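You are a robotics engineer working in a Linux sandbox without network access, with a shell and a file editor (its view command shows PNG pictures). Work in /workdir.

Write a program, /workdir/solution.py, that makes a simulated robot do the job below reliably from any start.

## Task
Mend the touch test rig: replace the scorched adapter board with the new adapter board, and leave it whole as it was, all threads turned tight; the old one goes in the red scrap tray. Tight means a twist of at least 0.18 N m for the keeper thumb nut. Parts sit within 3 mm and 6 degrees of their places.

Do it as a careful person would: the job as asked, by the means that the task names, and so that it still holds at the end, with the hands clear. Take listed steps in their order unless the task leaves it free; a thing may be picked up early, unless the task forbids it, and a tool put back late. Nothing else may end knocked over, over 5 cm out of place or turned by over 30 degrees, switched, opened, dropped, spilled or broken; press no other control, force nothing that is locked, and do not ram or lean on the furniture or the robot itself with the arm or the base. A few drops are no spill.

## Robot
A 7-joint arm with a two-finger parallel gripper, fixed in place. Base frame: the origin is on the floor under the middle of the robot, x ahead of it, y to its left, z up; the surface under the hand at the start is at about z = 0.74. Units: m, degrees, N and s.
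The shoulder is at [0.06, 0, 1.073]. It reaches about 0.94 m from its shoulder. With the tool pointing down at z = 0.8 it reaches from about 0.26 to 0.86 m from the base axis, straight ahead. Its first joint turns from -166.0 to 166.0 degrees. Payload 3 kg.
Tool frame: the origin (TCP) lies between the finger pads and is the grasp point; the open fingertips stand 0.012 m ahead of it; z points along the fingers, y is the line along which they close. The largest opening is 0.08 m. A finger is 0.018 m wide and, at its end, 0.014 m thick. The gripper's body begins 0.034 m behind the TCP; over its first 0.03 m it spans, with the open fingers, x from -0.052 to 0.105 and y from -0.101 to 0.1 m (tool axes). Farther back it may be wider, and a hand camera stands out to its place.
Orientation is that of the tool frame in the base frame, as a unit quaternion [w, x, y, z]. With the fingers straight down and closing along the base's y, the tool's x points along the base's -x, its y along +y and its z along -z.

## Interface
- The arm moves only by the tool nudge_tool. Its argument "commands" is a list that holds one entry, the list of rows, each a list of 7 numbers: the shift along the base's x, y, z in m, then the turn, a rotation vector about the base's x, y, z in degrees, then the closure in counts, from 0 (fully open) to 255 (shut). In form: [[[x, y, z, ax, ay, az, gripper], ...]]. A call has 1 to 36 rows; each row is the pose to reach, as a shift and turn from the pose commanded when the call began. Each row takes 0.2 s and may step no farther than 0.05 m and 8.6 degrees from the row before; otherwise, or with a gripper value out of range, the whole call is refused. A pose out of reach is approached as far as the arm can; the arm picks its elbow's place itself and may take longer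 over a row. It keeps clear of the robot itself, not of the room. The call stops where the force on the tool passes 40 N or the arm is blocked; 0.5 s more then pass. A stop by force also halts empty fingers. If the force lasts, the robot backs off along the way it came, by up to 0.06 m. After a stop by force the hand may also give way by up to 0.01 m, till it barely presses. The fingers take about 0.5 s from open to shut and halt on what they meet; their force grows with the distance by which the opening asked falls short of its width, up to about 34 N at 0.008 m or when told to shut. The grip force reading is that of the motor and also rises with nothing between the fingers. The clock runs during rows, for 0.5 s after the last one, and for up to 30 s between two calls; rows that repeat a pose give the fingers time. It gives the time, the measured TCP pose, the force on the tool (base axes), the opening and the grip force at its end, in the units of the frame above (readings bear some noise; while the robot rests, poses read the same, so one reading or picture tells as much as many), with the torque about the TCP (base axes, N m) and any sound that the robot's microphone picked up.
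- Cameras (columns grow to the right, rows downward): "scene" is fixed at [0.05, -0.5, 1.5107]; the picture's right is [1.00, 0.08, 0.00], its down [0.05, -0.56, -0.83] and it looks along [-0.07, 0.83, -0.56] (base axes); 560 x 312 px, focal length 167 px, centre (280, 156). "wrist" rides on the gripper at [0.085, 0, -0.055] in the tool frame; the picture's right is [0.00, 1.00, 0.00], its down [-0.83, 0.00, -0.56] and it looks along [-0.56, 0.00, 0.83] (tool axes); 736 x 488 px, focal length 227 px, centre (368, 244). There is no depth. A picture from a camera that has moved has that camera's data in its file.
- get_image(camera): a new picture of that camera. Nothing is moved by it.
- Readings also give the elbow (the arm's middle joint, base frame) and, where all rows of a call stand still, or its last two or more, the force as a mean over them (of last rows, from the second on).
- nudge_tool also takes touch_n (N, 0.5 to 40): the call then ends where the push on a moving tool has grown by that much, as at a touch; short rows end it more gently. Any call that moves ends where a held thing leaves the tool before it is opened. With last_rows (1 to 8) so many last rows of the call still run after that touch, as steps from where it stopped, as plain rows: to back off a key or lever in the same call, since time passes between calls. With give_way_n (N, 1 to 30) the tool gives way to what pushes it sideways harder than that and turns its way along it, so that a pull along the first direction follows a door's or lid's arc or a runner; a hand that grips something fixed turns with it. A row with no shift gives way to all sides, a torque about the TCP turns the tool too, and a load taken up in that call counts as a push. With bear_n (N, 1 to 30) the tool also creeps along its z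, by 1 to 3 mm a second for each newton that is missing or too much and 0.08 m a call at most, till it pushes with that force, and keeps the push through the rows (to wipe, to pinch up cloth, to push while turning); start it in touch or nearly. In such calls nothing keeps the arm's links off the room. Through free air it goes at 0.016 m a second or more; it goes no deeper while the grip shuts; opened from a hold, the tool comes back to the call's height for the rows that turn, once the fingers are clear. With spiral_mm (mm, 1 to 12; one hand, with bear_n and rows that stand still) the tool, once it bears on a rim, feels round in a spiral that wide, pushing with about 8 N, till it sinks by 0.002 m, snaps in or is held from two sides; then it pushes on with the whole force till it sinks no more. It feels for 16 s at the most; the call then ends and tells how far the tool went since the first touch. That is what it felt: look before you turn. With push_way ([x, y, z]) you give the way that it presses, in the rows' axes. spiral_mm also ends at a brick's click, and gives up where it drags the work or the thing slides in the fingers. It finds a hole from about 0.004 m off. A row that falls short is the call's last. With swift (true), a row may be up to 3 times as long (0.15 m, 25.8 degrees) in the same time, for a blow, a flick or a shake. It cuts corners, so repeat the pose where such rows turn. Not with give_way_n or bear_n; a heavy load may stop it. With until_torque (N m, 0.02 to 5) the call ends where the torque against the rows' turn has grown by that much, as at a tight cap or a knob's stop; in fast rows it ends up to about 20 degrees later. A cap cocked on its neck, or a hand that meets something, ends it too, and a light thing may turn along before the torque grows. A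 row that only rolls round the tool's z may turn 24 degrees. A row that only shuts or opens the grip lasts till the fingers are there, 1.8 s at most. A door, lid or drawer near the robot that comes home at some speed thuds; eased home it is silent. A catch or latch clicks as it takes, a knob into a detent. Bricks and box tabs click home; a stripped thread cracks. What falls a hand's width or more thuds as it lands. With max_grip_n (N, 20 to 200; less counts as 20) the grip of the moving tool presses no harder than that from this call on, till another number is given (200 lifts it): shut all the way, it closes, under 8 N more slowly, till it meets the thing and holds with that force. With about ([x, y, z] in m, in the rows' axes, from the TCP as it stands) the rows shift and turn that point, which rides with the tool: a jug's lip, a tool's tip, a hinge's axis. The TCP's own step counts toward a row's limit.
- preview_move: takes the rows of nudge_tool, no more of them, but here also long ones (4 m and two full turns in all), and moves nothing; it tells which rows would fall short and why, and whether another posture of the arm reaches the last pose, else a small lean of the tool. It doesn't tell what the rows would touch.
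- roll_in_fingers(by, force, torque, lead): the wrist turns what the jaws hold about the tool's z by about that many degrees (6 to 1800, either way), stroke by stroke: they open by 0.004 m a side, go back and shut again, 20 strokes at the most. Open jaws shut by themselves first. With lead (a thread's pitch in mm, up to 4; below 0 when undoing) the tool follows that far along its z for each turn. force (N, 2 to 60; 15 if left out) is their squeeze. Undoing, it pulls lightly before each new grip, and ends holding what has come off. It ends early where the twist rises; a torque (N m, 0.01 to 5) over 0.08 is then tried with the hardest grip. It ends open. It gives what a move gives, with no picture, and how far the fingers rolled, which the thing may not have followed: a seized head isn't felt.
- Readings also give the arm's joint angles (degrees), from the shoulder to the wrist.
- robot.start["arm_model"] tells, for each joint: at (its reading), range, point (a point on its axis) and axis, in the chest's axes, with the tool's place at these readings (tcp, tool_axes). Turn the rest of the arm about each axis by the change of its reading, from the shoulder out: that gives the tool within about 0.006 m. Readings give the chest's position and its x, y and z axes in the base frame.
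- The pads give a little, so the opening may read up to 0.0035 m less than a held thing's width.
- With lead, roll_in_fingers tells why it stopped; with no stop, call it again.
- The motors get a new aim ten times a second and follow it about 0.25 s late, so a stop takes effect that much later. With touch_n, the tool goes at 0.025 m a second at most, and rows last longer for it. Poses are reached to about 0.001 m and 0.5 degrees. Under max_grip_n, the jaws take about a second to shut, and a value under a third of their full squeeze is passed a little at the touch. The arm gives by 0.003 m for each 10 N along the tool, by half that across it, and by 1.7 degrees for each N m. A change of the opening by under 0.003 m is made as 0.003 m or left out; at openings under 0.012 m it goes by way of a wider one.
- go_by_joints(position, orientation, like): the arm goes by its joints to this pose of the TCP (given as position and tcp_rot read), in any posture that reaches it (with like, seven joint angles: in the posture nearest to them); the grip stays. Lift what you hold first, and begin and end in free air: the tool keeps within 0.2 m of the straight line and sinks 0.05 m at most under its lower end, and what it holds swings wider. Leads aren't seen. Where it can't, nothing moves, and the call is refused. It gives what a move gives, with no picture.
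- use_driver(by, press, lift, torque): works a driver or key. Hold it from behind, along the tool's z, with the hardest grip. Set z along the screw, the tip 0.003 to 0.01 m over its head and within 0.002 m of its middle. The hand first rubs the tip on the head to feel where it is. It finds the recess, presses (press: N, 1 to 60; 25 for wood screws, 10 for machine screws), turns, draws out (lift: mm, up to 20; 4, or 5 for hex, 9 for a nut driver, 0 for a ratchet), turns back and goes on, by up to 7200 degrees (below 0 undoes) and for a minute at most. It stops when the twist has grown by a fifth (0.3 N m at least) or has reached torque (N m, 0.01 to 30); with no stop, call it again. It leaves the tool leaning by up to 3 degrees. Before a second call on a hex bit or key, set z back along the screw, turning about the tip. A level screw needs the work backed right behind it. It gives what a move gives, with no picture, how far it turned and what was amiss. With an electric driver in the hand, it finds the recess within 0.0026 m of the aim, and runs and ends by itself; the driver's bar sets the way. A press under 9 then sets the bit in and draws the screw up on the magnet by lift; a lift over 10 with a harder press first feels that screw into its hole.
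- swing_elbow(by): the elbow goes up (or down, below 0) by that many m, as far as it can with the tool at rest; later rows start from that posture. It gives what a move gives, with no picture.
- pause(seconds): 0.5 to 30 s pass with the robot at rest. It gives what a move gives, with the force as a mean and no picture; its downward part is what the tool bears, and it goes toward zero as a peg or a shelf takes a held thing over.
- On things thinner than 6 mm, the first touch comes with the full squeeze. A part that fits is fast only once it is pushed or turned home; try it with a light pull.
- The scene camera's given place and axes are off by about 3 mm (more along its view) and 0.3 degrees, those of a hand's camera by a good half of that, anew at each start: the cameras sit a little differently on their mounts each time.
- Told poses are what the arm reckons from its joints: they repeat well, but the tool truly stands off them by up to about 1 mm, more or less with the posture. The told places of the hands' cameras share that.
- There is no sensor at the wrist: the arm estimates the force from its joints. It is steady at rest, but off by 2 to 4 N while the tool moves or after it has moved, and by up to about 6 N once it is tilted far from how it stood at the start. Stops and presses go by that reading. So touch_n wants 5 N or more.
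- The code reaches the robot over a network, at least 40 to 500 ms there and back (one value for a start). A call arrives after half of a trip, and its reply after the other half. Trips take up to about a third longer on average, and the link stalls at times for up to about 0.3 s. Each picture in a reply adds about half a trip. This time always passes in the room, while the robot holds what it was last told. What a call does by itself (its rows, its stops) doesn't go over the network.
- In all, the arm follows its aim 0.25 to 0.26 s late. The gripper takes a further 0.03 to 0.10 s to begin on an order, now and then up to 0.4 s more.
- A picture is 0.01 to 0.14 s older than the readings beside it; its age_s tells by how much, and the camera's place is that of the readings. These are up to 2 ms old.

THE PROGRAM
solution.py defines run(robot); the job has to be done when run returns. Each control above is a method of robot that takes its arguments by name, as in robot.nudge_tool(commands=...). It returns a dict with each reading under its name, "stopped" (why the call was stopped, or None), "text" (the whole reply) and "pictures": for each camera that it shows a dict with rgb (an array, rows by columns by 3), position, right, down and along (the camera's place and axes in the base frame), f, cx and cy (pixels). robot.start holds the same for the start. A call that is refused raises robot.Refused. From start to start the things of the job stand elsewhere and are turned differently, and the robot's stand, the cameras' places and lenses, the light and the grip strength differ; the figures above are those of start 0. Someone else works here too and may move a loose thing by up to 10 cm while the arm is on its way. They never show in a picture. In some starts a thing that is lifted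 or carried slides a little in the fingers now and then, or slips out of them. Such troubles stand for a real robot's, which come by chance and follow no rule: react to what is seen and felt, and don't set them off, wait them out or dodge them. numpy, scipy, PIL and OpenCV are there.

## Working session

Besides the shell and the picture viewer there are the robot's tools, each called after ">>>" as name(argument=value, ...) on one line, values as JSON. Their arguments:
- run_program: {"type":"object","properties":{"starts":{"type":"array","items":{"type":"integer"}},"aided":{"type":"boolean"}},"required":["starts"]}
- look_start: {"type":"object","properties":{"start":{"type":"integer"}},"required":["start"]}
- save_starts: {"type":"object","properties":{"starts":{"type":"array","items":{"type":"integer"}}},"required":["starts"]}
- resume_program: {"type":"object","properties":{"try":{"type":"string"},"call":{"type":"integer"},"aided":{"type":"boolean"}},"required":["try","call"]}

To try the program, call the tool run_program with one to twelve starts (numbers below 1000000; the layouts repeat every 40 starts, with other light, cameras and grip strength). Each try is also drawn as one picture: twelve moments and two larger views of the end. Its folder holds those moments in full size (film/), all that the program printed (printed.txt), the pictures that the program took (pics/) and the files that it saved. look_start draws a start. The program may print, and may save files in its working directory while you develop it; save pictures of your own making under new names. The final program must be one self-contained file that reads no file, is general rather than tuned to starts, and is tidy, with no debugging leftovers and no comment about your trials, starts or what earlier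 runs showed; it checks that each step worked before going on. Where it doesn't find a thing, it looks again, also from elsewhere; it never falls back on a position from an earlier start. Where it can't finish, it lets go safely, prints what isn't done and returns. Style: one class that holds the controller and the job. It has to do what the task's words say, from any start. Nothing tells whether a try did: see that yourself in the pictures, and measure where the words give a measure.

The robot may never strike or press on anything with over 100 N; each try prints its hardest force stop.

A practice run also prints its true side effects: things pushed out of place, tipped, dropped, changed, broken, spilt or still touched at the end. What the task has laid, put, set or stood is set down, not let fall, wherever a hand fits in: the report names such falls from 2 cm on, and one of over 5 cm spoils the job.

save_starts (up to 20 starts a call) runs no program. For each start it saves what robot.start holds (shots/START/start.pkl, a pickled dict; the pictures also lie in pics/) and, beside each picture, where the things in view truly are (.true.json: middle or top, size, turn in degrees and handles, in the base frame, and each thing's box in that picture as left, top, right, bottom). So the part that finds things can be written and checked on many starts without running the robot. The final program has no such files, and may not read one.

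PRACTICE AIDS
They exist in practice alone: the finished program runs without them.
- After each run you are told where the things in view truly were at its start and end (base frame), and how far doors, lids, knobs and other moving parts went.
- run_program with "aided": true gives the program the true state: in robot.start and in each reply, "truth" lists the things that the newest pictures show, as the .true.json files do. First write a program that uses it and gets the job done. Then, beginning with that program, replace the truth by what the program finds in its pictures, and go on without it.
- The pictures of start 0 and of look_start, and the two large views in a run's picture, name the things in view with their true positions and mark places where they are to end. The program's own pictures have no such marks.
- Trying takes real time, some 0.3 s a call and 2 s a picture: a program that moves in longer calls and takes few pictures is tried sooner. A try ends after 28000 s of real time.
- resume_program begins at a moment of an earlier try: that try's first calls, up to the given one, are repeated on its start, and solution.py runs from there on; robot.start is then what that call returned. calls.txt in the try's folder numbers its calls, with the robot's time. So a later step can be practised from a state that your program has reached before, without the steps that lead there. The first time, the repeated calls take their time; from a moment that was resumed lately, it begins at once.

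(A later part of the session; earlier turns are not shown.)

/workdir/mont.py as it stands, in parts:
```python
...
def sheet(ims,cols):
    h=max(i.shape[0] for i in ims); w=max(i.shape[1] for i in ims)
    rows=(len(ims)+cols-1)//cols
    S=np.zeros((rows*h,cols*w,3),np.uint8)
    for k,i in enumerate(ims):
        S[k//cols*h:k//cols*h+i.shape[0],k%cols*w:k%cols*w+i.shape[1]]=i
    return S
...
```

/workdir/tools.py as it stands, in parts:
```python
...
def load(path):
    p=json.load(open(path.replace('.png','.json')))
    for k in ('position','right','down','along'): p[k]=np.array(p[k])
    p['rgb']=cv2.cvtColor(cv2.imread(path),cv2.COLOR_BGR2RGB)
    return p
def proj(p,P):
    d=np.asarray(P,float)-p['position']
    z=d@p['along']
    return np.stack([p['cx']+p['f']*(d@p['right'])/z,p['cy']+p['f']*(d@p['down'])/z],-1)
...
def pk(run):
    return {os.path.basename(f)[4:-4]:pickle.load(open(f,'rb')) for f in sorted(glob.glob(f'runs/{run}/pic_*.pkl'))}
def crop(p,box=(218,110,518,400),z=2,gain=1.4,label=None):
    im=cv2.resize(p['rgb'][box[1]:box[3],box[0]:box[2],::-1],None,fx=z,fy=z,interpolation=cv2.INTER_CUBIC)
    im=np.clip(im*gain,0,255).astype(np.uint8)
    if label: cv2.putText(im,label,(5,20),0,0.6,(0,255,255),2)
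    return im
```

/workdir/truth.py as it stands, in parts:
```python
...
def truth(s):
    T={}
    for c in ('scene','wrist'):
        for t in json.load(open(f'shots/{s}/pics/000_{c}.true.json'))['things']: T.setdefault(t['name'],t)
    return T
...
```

View /workdir/v/a.png

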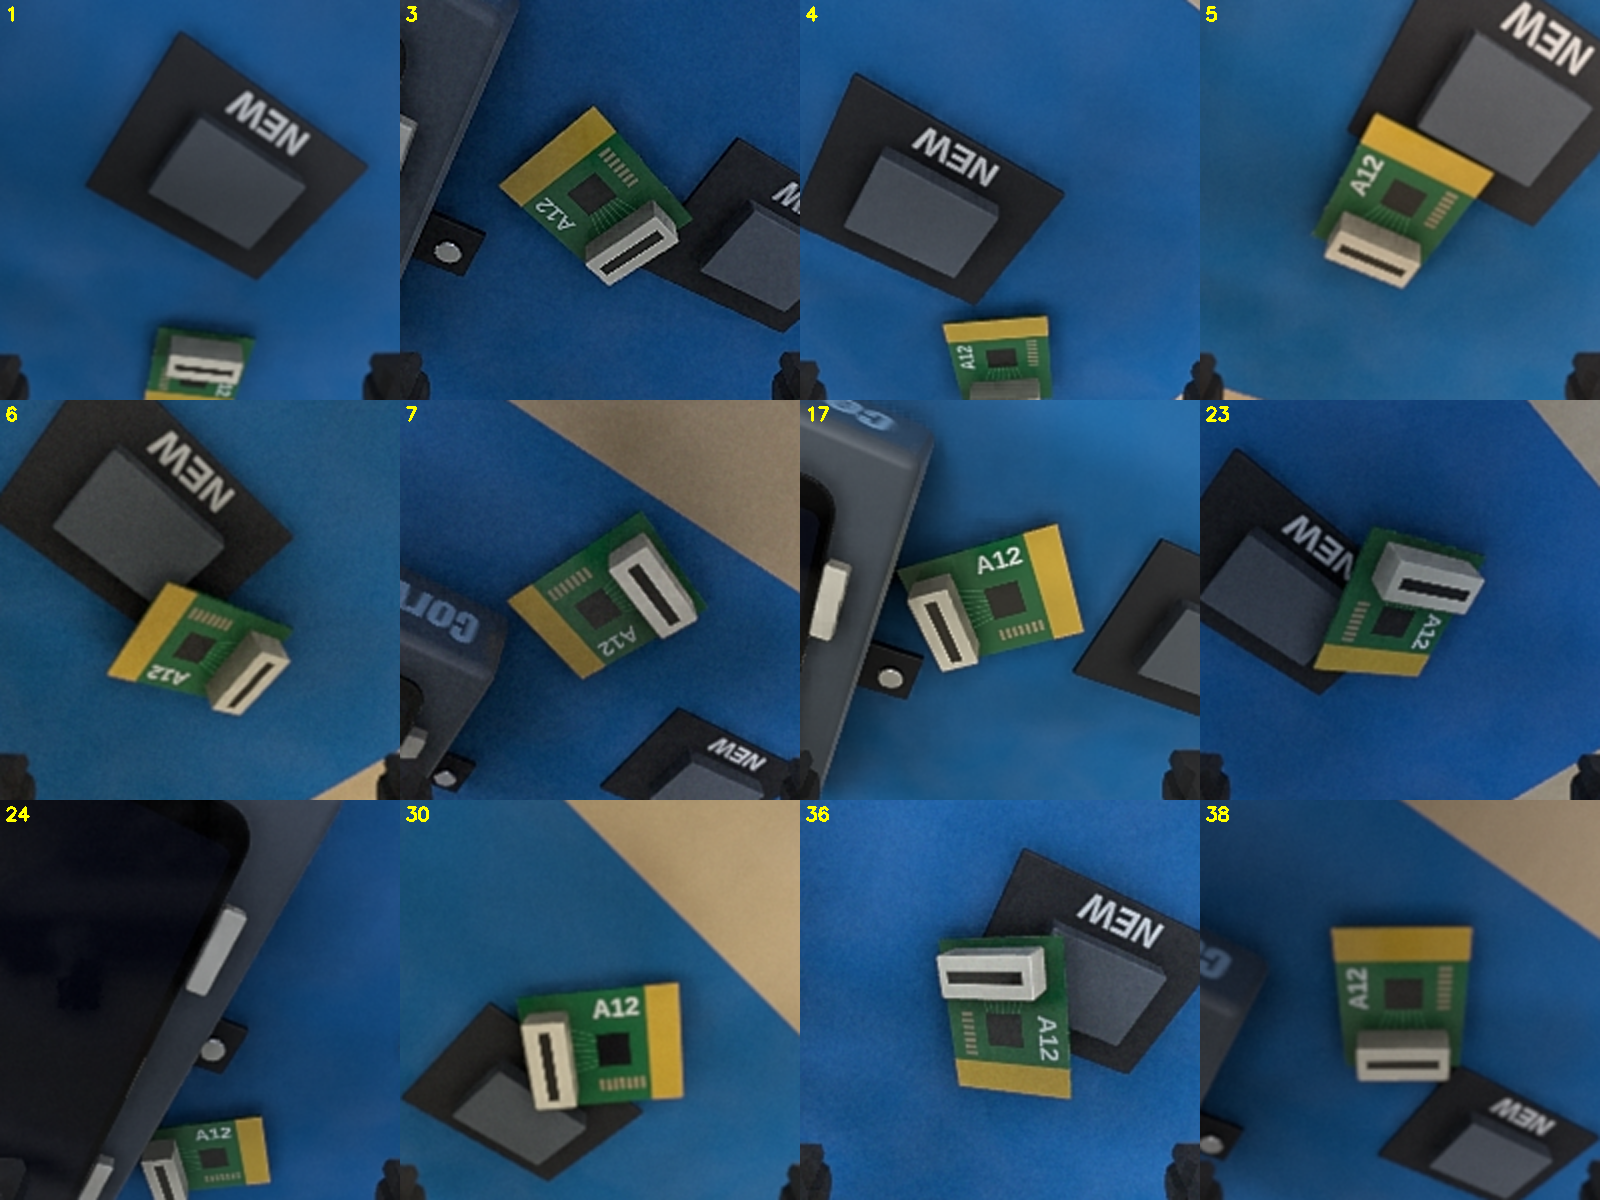

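View /workdir/v/b.png

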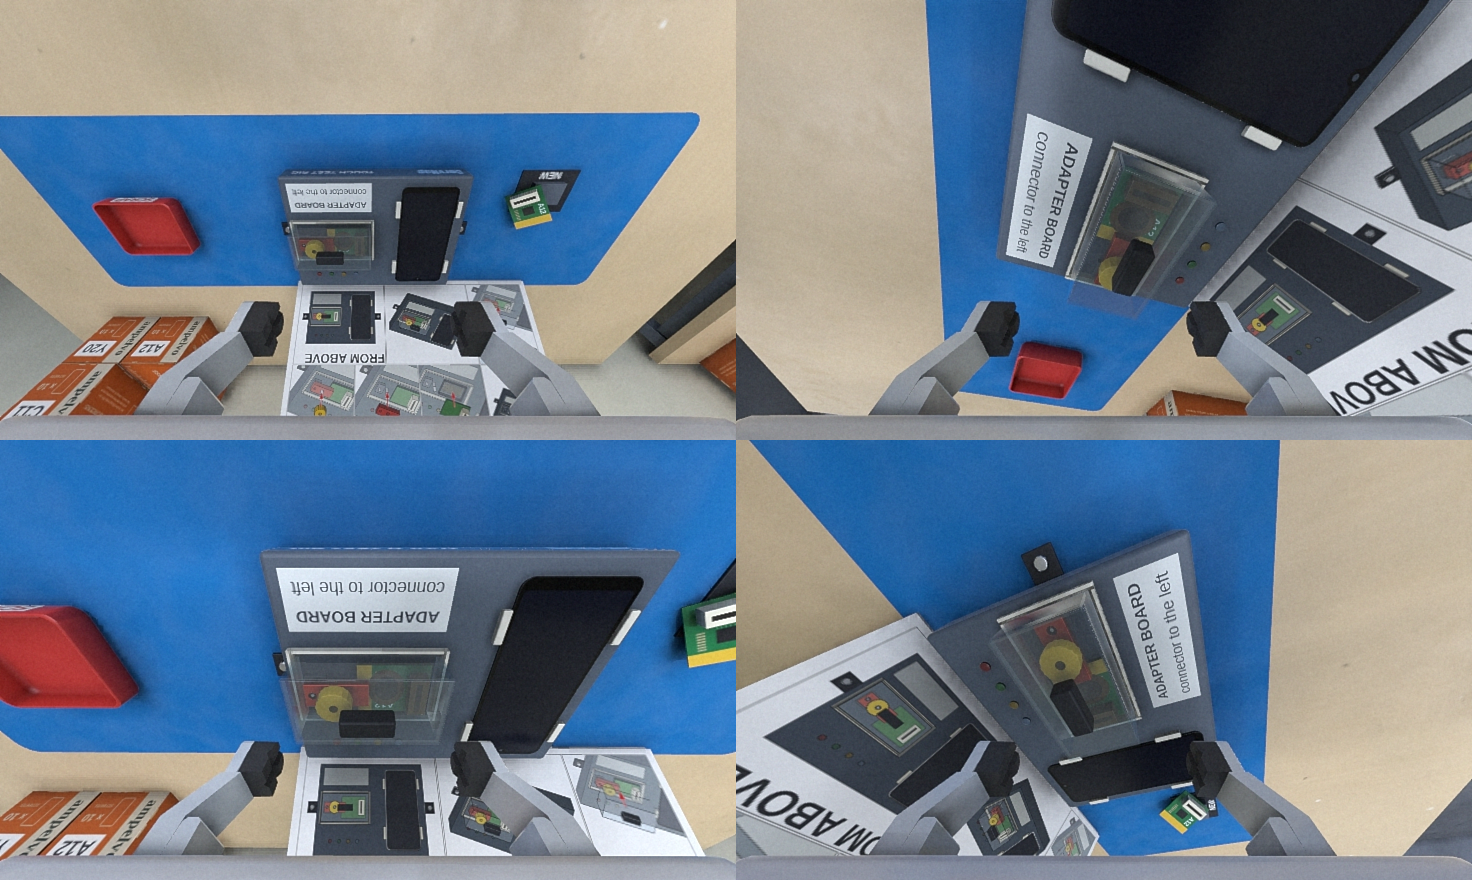

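```bash
cd /workdir; ls; ls runs; cat dev.py; cat tools.py; cat truth.py; cat mont.py
```

```text
__pycache__
dev.py
mont.py
pics
runs
shots
solution.py
start0
summ.py
tools.py
truth.py
v
002_start1
004_start0
005_start0
006_start0
007_start0
008_start0
009_start0
010_start0
011_start0
012_start0
013_start0
014_start1
014_start17
014_start23
014_start24
014_start3
014_start30
014_start36
014_start38
014_start4
014_start5
014_start6
014_start7
import numpy as np, os, sys, pickle
from scipy.spatial.transform import Rotation as Rot
def R_of(q): return Rot.from_quat([q[1],q[2],q[3],q[0]]).as_matrix()
DOWN=np.array([[-1,0,0],[0,1,0],[0,0,-1.]])
def ori(yaw,pitch=0):
    return Rot.from_euler('z',yaw,degrees=True).as_matrix()@Rot.from_euler('y',pitch,degrees=True).as_matrix()@DOWN
def counts(w): return float(np.clip(255*(1-w/0.08),0,255))
class C:
    def __init__(s,robot,g=0):
        s.r=robot; s.last=robot.start; s.g=g; s.sync(); s.n=0
    def sync(s):
        s.p=np.array(s.last['position']); s.R=R_of(s.last['tcp_rot'])
    def show(s,tag):
        l=s.last; e=Rot.from_matrix(R_of(l['tcp_rot'])@DOWN.T).as_euler('zyx',degrees=True)
        known=('clock','position','tcp_rot','ft_force','ft_torque','grip_width','gripper_force','joint angles','elbow','chest','joints allow','stops so far','mean force','stopped')
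        extra=[x for x in l['text'].split('\n') if not x.startswith(known)]
        print(f"{tag:10s} t={l['clock']} p={l['position']} e={np.round(e,1)} F={l['ft_force']} T={l['ft_torque']} w={l['grip_width']} gf={l['gripper_force']} j7={l['joint angles'][6]}",l['stopped'] or '',extra or '')
    def rows(s,rows,tag='rows',**kw):
        s.last=s.r.nudge_tool(commands=[[[float(x) for x in r] for r in rows]],**kw)
        s.p=s.p+np.array(rows[-1][:3]); s.R=Rot.from_rotvec(rows[-1][3:6],degrees=True).as_matrix()@s.R
        if s.last['stopped'] or 'bear_n' in kw: s.sync()
        s.show(tag)
    def move(s,p,R=None,step=0.035,tag='move',hold=0,**kw):
        R=s.R if R is None else R
        d=np.array(p)-s.p; rv=Rot.from_matrix(R@s.R.T).as_rotvec(degrees=True)
        n=int(max(1,np.ceil(np.linalg.norm(d)/step),np.ceil(np.linalg.norm(rv)/8)))
        rows=[[*(d*k/n),*(rv*k/n),s.g] for k in range(1,n+1)]
        s.rows(rows+rows[-1:]*hold,tag,**kw)
    def grip(s,w,**kw):
        s.g=counts(w); s.rows([[0,0,0,0,0,0,s.g]]*2,'grip',**kw)
    def pic(s,name=None):
        r=s.r.get_image(camera='wrist'); s.n+=1
        p=r['pictures']['wrist']
        pickle.dump(dict(pic=p,last={k:v for k,v in s.last.items() if k not in('pictures',)},truth=r.get('truth')),open(f'pic_{s.n:02d}_{name or ""}.pkl','wb'))
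        return r
    def truth(s,r):
        t=r['truth']
        for x in (t['things'] if isinstance(t,dict) else t): print('    ',{k:v for k,v in x.items() if k!='box'})
    def roll(s,**kw):
        s.last=s.r.roll_in_fingers(**kw); s.sync(); s.show('roll')
import cv2,json,numpy as np,glob,os
from mont import sheet
def load(path):
    p=json.load(open(path.replace('.png','.json')))
    for k in ('position','right','down','along'): p[k]=np.array(p[k])
    p['rgb']=cv2.cvtColor(cv2.imread(path),cv2.COLOR_BGR2RGB)
    return p
def proj(p,P):
    d=np.asarray(P,float)-p['position']
    z=d@p['along']
    return np.stack([p['cx']+p['f']*(d@p['right'])/z,p['cy']+p['f']*(d@p['down'])/z],-1)
def ortho(p,c,z,w,h,res=0.0002,grid=0.01,off=-0.5,gain=1.0):
    """top view, up = +x, left = +y"""
    W=int(w/res);H=int(h/res)
    u,v=np.meshgrid(np.arange(W),np.arange(H))
    P=np.stack([c[0]-(v-H/2)*res,c[1]-(u-W/2)*res,np.full(u.shape,z)],-1)
    q=(proj(p,P)+off).astype(np.float32)
    im=cv2.remap(p['rgb'],q[...,0],q[...,1],cv2.INTER_CUBIC)[...,::-1].copy()
    im=np.clip(im*gain,0,255).astype(np.uint8)
    if grid:
        for k in range(-30,31):
            x=int(W/2+k*grid/res); y=int(H/2+k*grid/res)
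            if 0<=x<W: im[::6,x]=(255,255,0); cv2.putText(im,str(int(round(-k*grid*1000))),(x+2,12),0,0.4,(0,255,255),1)
            if 0<=y<H: im[y,::6]=(255,255,0); cv2.putText(im,str(int(round(-k*grid*1000))),(2,y-2),0,0.4,(0,255,255),1)
    return im
import pickle
def pk(run):
    return {os.path.basename(f)[4:-4]:pickle.load(open(f,'rb')) for f in sorted(glob.glob(f'runs/{run}/pic_*.pkl'))}
def crop(p,box=(218,110,518,400),z=2,gain=1.4,label=None):
    im=cv2.resize(p['rgb'][box[1]:box[3],box[0]:box[2],::-1],None,fx=z,fy=z,interpolation=cv2.INTER_CUBIC)
    im=np.clip(im*gain,0,255).astype(np.uint8)
    if label: cv2.putText(im,label,(5,20),0,0.6,(0,255,255),2)
    return im
import pickle,json,numpy as np
def truth(s):
    T={}
    for c in ('scene','wrist'):
        for t in json.load(open(f'shots/{s}/pics/000_{c}.true.json'))['things']: T.setdefault(t['name'],t)
    return T
if __name__=='__main__':
  for s in range(40):
    T=truth(s); d=pickle.load(open(f'shots/{s}/start.pkl','rb'))
    n=T['new adapter board']; g=T['clear guard']; a=np.radians(n['yaw'])
    con=np.array(n['centre'][:2])-0.018*np.array([np.cos(a),np.sin(a)])
    sh=np.array(d['arm_model']['point'][0][:2])
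    b=np.radians(g['yaw']+90); Rb=np.array([[np.cos(b),-np.sin(b)],[np.sin(b),np.cos(b)]])
    rel=(np.array(n['centre'][:2])-g['centre'][:2])@Rb
    t=T['red scrap tray']; trel=(np.array(t.get('top',t.get('centre'))[:2])-g['centre'][:2])@Rb
    rad=np.degrees(np.arctan2(*(con-sh)[::-1]))
    print(s,'reach %.3f'%np.linalg.norm(con-sh),'rel',np.round(rel,3),'yawA-radial %4.0f'%((n['yaw']+90-rad+180)%360-180),'tilt',n['tilt'],n['foot_top_z'],'| tray',np.round(trel,3),'| shoulder in rig',np.round((sh-g['centre'][:2])@Rb,2))
import pickle,sys,numpy as np,cv2
def sheet(ims,cols):
    h=max(i.shape[0] for i in ims); w=max(i.shape[1] for i in ims)
    rows=(len(ims)+cols-1)//cols
    S=np.zeros((rows*h,cols*w,3),np.uint8)
    for k,i in enumerate(ims):
        S[k//cols*h:k//cols*h+i.shape[0],k%cols*w:k%cols*w+i.shape[1]]=i
    return S
if __name__=='__main__':
  for cam,cols,n in (('scene',3,15),('wrist',3,9)):
    ims=[]
    for s in range(40):
        d=pickle.load(open(f'shots/{s}/start.pkl','rb'))
        p=d[cam] if cam in d else d['pictures'][cam]
        im=cv2.cvtColor(p['rgb'],cv2.COLOR_RGB2BGR).copy()
        cv2.putText(im,str(s),(5,25),0,0.8,(0,255,255),2)
        ims.append(im)
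        if cam=='wrist': print(s,p['f'],p['rgb'].shape, d['pictures']['scene']['f'], d['pictures']['scene']['position'], d['pictures']['scene']['rgb'].shape)
    for k in range(0,40,n): cv2.imwrite(f'v/{cam}_{k//n}.png',sheet(ims[k:k+n],cols))
```

```bash
cd /workdir; python -c "
import json
d=json.load(open('shots/0/pics/000_wrist.true.json')) if False else None
import glob
print(glob.glob('shots/0/pics/*'))
from truth import truth
" 2>&1 | head -60; for r in 005_start0 007_start0 008_start0 009_start0 012_start0 014_start1; do echo $r; ls runs/$r | tr '\n' ' '; echo; done
```

```text
['shots/0/pics/000_wrist.true.json', 'shots/0/pics/000_scene.png', 'shots/0/pics/000_wrist.json', 'shots/0/pics/000_scene.json', 'shots/0/pics/000_scene.true.json', 'shots/0/pics/000_wrist.png']
005_start0
calls.txt film film.png pic_01_far.pkl pic_02_guard.pkl pic_03_guard_open.pkl pic_04_guard_held.pkl pic_05_guard_up.pkl pic_06_guard_up2.pkl pic_07_guard_down.pkl pic_08_open.pkl pic_09_open.pkl pic_10_open.pkl pic_11_open.pkl pic_12_nut.pkl pic_13_nut_open.pkl pic_14_nut_held.pkl pic_15_nut_r1.pkl pic_16_nut_r2.pkl pics printed.txt solution.py 
007_start0
calls.txt film film.png pic_01_nut_up.pkl pic_02_nut_up.pkl pic_03_nut_down.pkl pic_04_bar.pkl pic_05_bar.pkl pic_06_bar.pkl pic_07_bar90.pkl pic_08_bar_open.pkl pic_09_bar_held.pkl pic_10_bar_up.pkl pic_11_bar_up.pkl pic_12_bar_down.pkl pic_13_board.pkl pic_14_board.pkl pic_15_board.pkl pic_16_board.pkl pics printed.txt solution.py 
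008_start0
calls.txt film film.png pic_01_old.pkl pic_02_old_open.pkl pic_03_old_held.pkl pic_04_old_up.pkl pic_05_old_up.pkl pic_06_tray.pkl pic_07_old_down.pkl pic_08_bare.pkl pic_09_bare.pkl pic_10_bare.pkl pic_11_bare.pkl pic_12_bare.pkl pics printed.txt solution.py 
009_start0
calls.txt film film.png pic_01_new.pkl pic_02_new_open.pkl pic_03_new_held.pkl pic_04_new_over.pkl pic_05_new_in.pkl pic_06_new_in.pkl pic_07_new_in.pkl pic_08_bar_over.pkl pic_09_bar_in.pkl pic_10_bar_in.pkl pic_11_nut_over.pkl pic_12_nut_on.pkl pics printed.txt solution.py 
012_start0
calls.txt film film.png pic_01_.pkl pic_02_.pkl pic_03_over.pkl pic_04_touch.pkl pic_05_in.pkl pic_06_end.pkl pics printed.txt solution.py 
014_start1
calls.txt film film.png pic_01_high.pkl pic_02_cal.pkl pic_03_cal.pkl pic_04_cal.pkl pic_05_new.pkl pic_06_new.pkl pic_07_new.pkl pics printed.txt solution.py 
```

```bash
cd /workdir; cat > t1.py <<'E'
from tools import *
a=pk('014_start6'); b=pk('005_start0'); c=pk('007_start0')
ims=[a['01_high']['pic']['rgb'],a['03_cal']['pic']['rgb'],b['08_open']['pic']['rgb'],a['05_new']['pic']['rgb']]
cv2.imwrite('v/a.png',sheet([i[...,::-1] for i in ims],2))
for k,v in a.items(): print(k,v['last']['position'],v['last']['tcp_rot'])
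for t in a['01_high']['truth']: print(t)
for t in b['08_open']['truth']: print(t)
print(b['08_open']['last']['position'])
print(b['08_open']['pic'].keys())
E
python t1.py
```

```text
01_high [0.5642, 0.2356, 0.9995] [-0.001, 0.0, 1.0, -0.001]
02_cal [0.6442, 0.1848, 0.8701] [-0.001, 0.575, 0.818, 0.0]
03_cal [0.644, 0.1852, 0.87] [0.0, -0.002, 1.0, -0.003]
04_cal [0.644, 0.1853, 0.8701] [0.0, -0.574, 0.819, -0.001]
05_new [0.6107, 0.5238, 0.8701] [0.0, 0.058, 0.998, 0.0]
06_new [0.6106, 0.5247, 0.8298] [0.002, 0.73, -0.683, -0.002]
07_new [0.6107, 0.5244, 0.8303] [-0.001, -0.372, 0.928, 0.001]
{'name': 'new adapter board', 'centre': [0.623, 0.536, 0.755], 'size': [0.056, 0.044, 0.018], 'yaw': -79.0, 'tilt': 16, 'foot_top_z': [0.739, 0.771]}
{'name': 'keeper bar', 'centre': [0.664, 0.162, 0.786], 'size': [0.049, 0.02, 0.009], 'yaw': -90.0, 'tilt': 0, 'foot_top_z': [0.782, 0.791]}
{'name': 'keeper thumb nut', 'centre': [0.664, 0.161, 0.798], 'size': [0.026, 0.026, 0.015], 'yaw': -90.0, 'tilt': 0, 'foot_top_z': [0.791, 0.806]}
{'name': 'clear guard', 'centre': [0.664, 0.185, 0.802], 'size': [0.108, 0.058, 0.051], 'yaw': -90.0, 'tilt': 0, 'foot_top_z': [0.776, 0.827]}
{'name': 'scorched adapter board', 'centre': [0.664, 0.205, 0.785], 'size': [0.056, 0.044, 0.018], 'yaw': -90.0, 'tilt': 0, 'foot_top_z': [0.776, 0.794]}
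{'name': 'red scrap tray', 'top': [0.654, -0.1, 0.744], 'size': [0.104, 0.084], 'yaw': -90.0}
{'name': 'test rig leaflet', 'centre': [0.908, 0.211, 0.873], 'size': [0.42, 0.193, 0.265], 'yaw': -103.0, 'tilt': 0, 'foot_top_z': [0.74, 1.005]}
{'name': 'red scrap tray', 'centre': [0.654, -0.1, 0.752], 'size': [0.11, 0.09, 0.025], 'yaw': -90.0, 'tilt': 0, 'foot_top_z': [0.74, 0.765]}
{'name': 'new adapter board', 'centre': [0.606, 0.488, 0.749], 'size': [0.056, 0.044, 0.018], 'yaw': -41.0, 'tilt': 0, 'foot_top_z': [0.74, 0.758]}
{'name': 'keeper bar', 'centre': [0.664, 0.062, 0.786], 'size': [0.049, 0.02, 0.009], 'yaw': -90.0, 'tilt': 0, 'foot_top_z': [0.782, 0.791]}
{'name': 'keeper thumb nut', 'centre': [0.664, 0.061, 0.798], 'size': [0.026, 0.026, 0.015], 'yaw': -90.0, 'tilt': 0, 'foot_top_z': [0.791, 0.806]}
{'name': 'clear guard', 'centre': [0.48, 0.084, 0.765], 'size': [0.108, 0.058, 0.051], 'yaw': -90.0, 'tilt': 0, 'foot_top_z': [0.74, 0.791]}
{'name': 'scorched adapter board', 'centre': [0.664, 0.105, 0.785], 'size': [0.056, 0.044, 0.018], 'yaw': -90.0, 'tilt': 0, 'foot_top_z': [0.776, 0.794]}
{'name': 'red scrap tray', 'top': [0.654, -0.2, 0.744], 'size': [0.104, 0.084], 'yaw': -90.0}
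{'name': 'test rig leaflet', 'centre': [0.912, 0.165, 0.873], 'size': [0.42, 0.193, 0.265], 'yaw': -107.0, 'tilt': 0, 'foot_top_z': [0.74, 1.005]}
{'name': 'red scrap tray', 'centre': [0.654, -0.2, 0.752], 'size': [0.11, 0.09, 0.025], 'yaw': -90.0, 'tilt': 0, 'foot_top_z': [0.74, 0.765]}
[0.664, 0.0859, 0.8705]
dict_keys(['position', 'right', 'down', 'along', 'f', 'cx', 'cy', 'age_s', 'rgb'])
```

View /workdir/v/a.png

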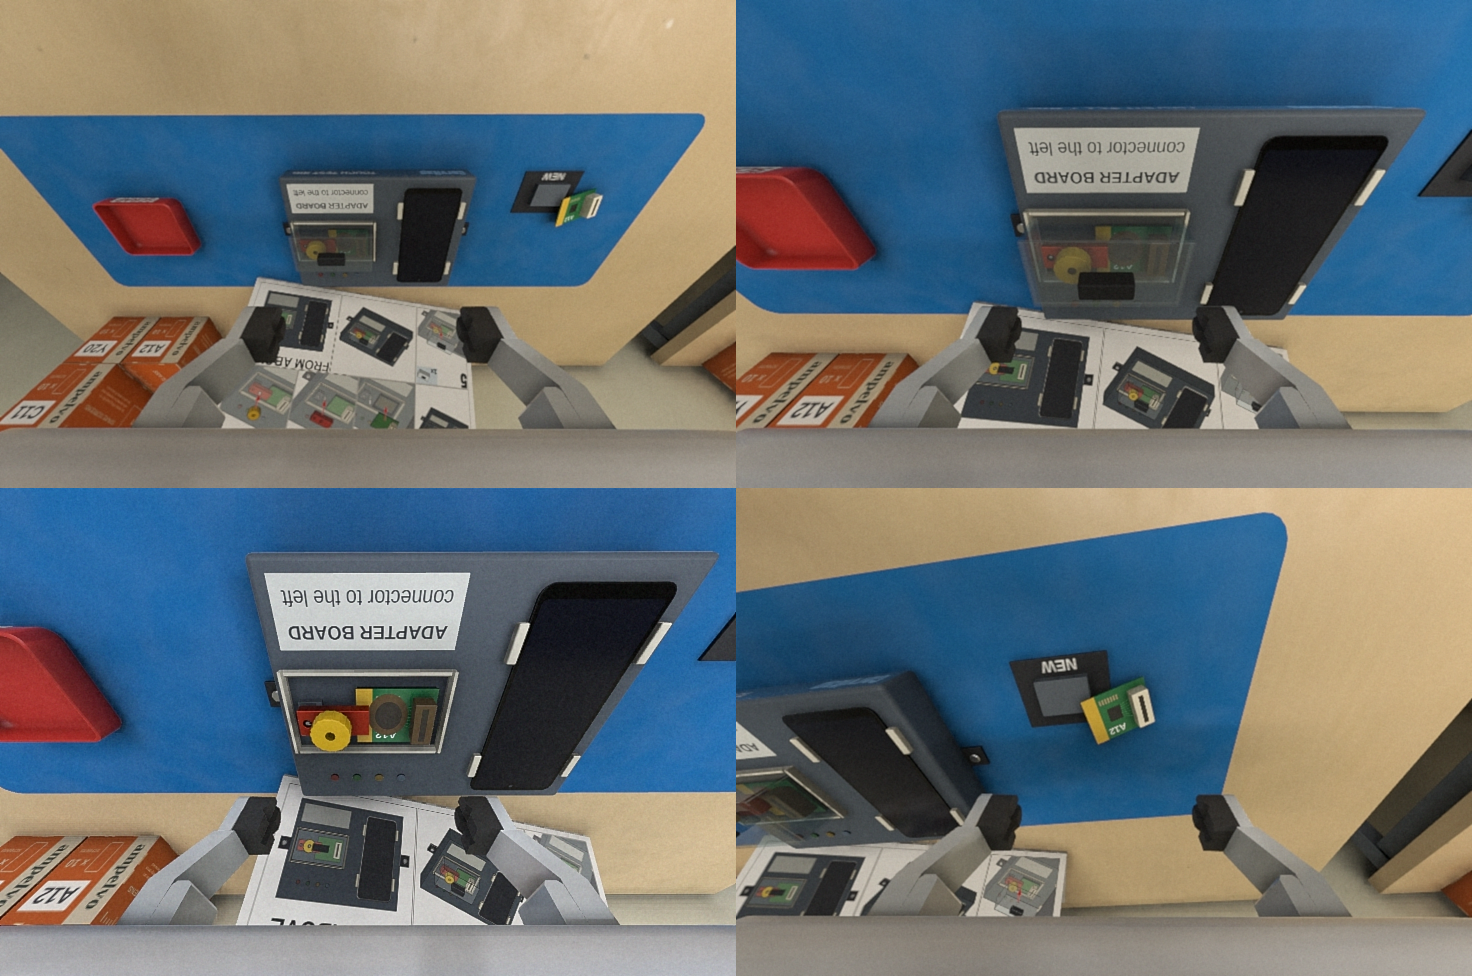

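```bash
cd /workdir; cat > t1.py <<'E'
from tools import *
from truth import truth
rel={}
for s in range(40):
    T=truth(s); g=T['clear guard']; b=np.radians(g['yaw']+90); Rb=np.array([[np.cos(b),-np.sin(b)],[np.sin(b),np.cos(b)]])
    for n in ('keeper bar','keeper thumb nut','scorched adapter board'):
        if n in T: rel.setdefault(n,[]).append([*((np.array(T[n]['centre'][:2])-g['centre'][:2])@Rb),T[n]['centre'][2],T[n]['yaw']-g['yaw']])
for n,v in rel.items(): v=np.array(v); print(n,len(v),v.mean(0).round(4),v.min(0).round(4),v.max(0).round(4))
def col(p,P):
    q=proj(p,P).round().astype(int)
    if not(2<q[0]<733 and 2<q[1]<485): return None
    return p['rgb'][q[1]-1:q[1]+2,q[0]-1:q[0]+2].reshape(-1,3).mean(0).round().astype(int)
for s in (1,3,4,5,6,7,17,23,24,30,36,38):
    a=pk(f'014_start{s}'); g=truth(s)['clear guard']; b=np.radians(g['yaw']+90); Rb=np.array([[np.cos(b),-np.sin(b),0],[np.sin(b),np.cos(b),0],[0,0,1]])
    W=lambda x,y,z: Rb@[x,y,z]+[*g['centre'][:2],0]
    print(s,'label',*[col(a[k]['pic'],W(-0.068,0,0.776)) for k in ('01_high','02_cal','03_cal','04_cal')],'rig',col(a['03_cal']['pic'],W(-0.068,0.07,0.776)),'mat',col(a['03_cal']['pic'],W(-0.14,-0.07,0.74)),'hnd',col(a['03_cal']['pic'],W(0,0,0.827)),'tray',col(a['01_high']['pic'],W(-0.01,-0.285,0.744)))
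E
python t1.py
cat > t2.py <<'E'
from tools import *
b=pk('005_start0'); c=pk('007_start0'); d=pk('008_start0'); e=pk('009_start0'); f=pk('012_start0')
L=[(b,'03_guard_open'),(b,'06_guard_up2'),(c,'02_nut_up'),(c,'07_bar90'),(c,'11_bar_up'),(d,'01_old'),(d,'05_old_up'),(e,'01_new'),(e,'04_new_over'),(d,'10_bare')]
cv2.imwrite('v/a.png',sheet([crop(x[k]['pic'],box=(248,150,488,400),z=1.6,gain=1.3,label=k) for x,k in L],5))
E
python t2.py
```

```text
keeper bar 40 [-1.00e-04 -2.33e-02  7.86e-01  0.00e+00] [-7.00e-04 -2.40e-02  7.86e-01  0.00e+00] [ 7.00e-04 -2.26e-02  7.86e-01  0.00e+00]
keeper thumb nut 38 [ 0.    -0.024  0.798  0.   ] [-0.    -0.024  0.798  0.   ] [ 0.    -0.024  0.798  0.   ]
scorched adapter board 40 [-1.00e-04  2.00e-02  7.85e-01  0.00e+00] [-7.00e-04  1.98e-02  7.85e-01  0.00e+00] [7.00e-04 2.05e-02 7.85e-01 0.00e+00]
1 label [166 172 176] [164 169 173] [158 163 168] [154 159 163] rig [63 70 81] mat [ 26  80 134] hnd [25 26 27] tray [133  40  37]
3 label [153 162 176] [164 175 187] [156 165 177] [140 148 160] rig [55 63 77] mat [ 28  81 141] hnd [27 28 33] tray [129  38  39]
4 label [160 164 169] [166 170 175] [184 188 194] [167 172 178] rig [69 78 90] mat [ 37  94 153] hnd [35 36 39] tray [138  41  39]
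5 label [195 185 177] [178 169 159] [190 181 172] [205 196 187] rig [75 77 81] mat [ 36  89 136] hnd [35 33 32] tray [159  44  38]
6 label [168 166 154] [138 135 125] [166 164 152] [161 160 148] rig [73 77 80] mat [ 38  96 140] hnd [30 29 26] tray [145  41  35]
7 label [152 156 161] [130 134 138] [140 143 149] [137 141 148] rig [54 61 72] mat [ 25  68 117] hnd [24 26 27] tray [169  51  50]
17 label [213 215 208] [187 188 182] [205 207 200] [202 204 198] rig [ 85  93 100] mat [ 45 112 172] hnd [36 36 35] tray [185  57  50]
23 label [143 155 173] [130 142 158] [120 131 146] [117 128 141] rig [57 67 84] mat [ 27  81 148] hnd [22 25 28] tray [136  42  44]
24 label [152 158 167] [153 159 168] [150 157 166] [141 147 155] rig [56 65 77] mat [ 31  88 149] hnd [29 30 33] tray [135  40  39]
30 label [160 158 147] [146 144 133] [163 161 149] [145 144 134] rig [71 74 78] mat [ 30  82 121] hnd [32 31 29] tray [161  47  38]
36 label [187 199 208] [168 178 187] [199 210 220] [179 188 198] rig [ 75  86 103] mat [ 42 110 178] hnd [37 39 45] tray [168  53  52]
38 label [157 158 161] [138 139 143] [150 152 155] [155 157 160] rig [58 63 72] mat [ 31  82 135] hnd [28 28 28] tray [145  41  38]
```

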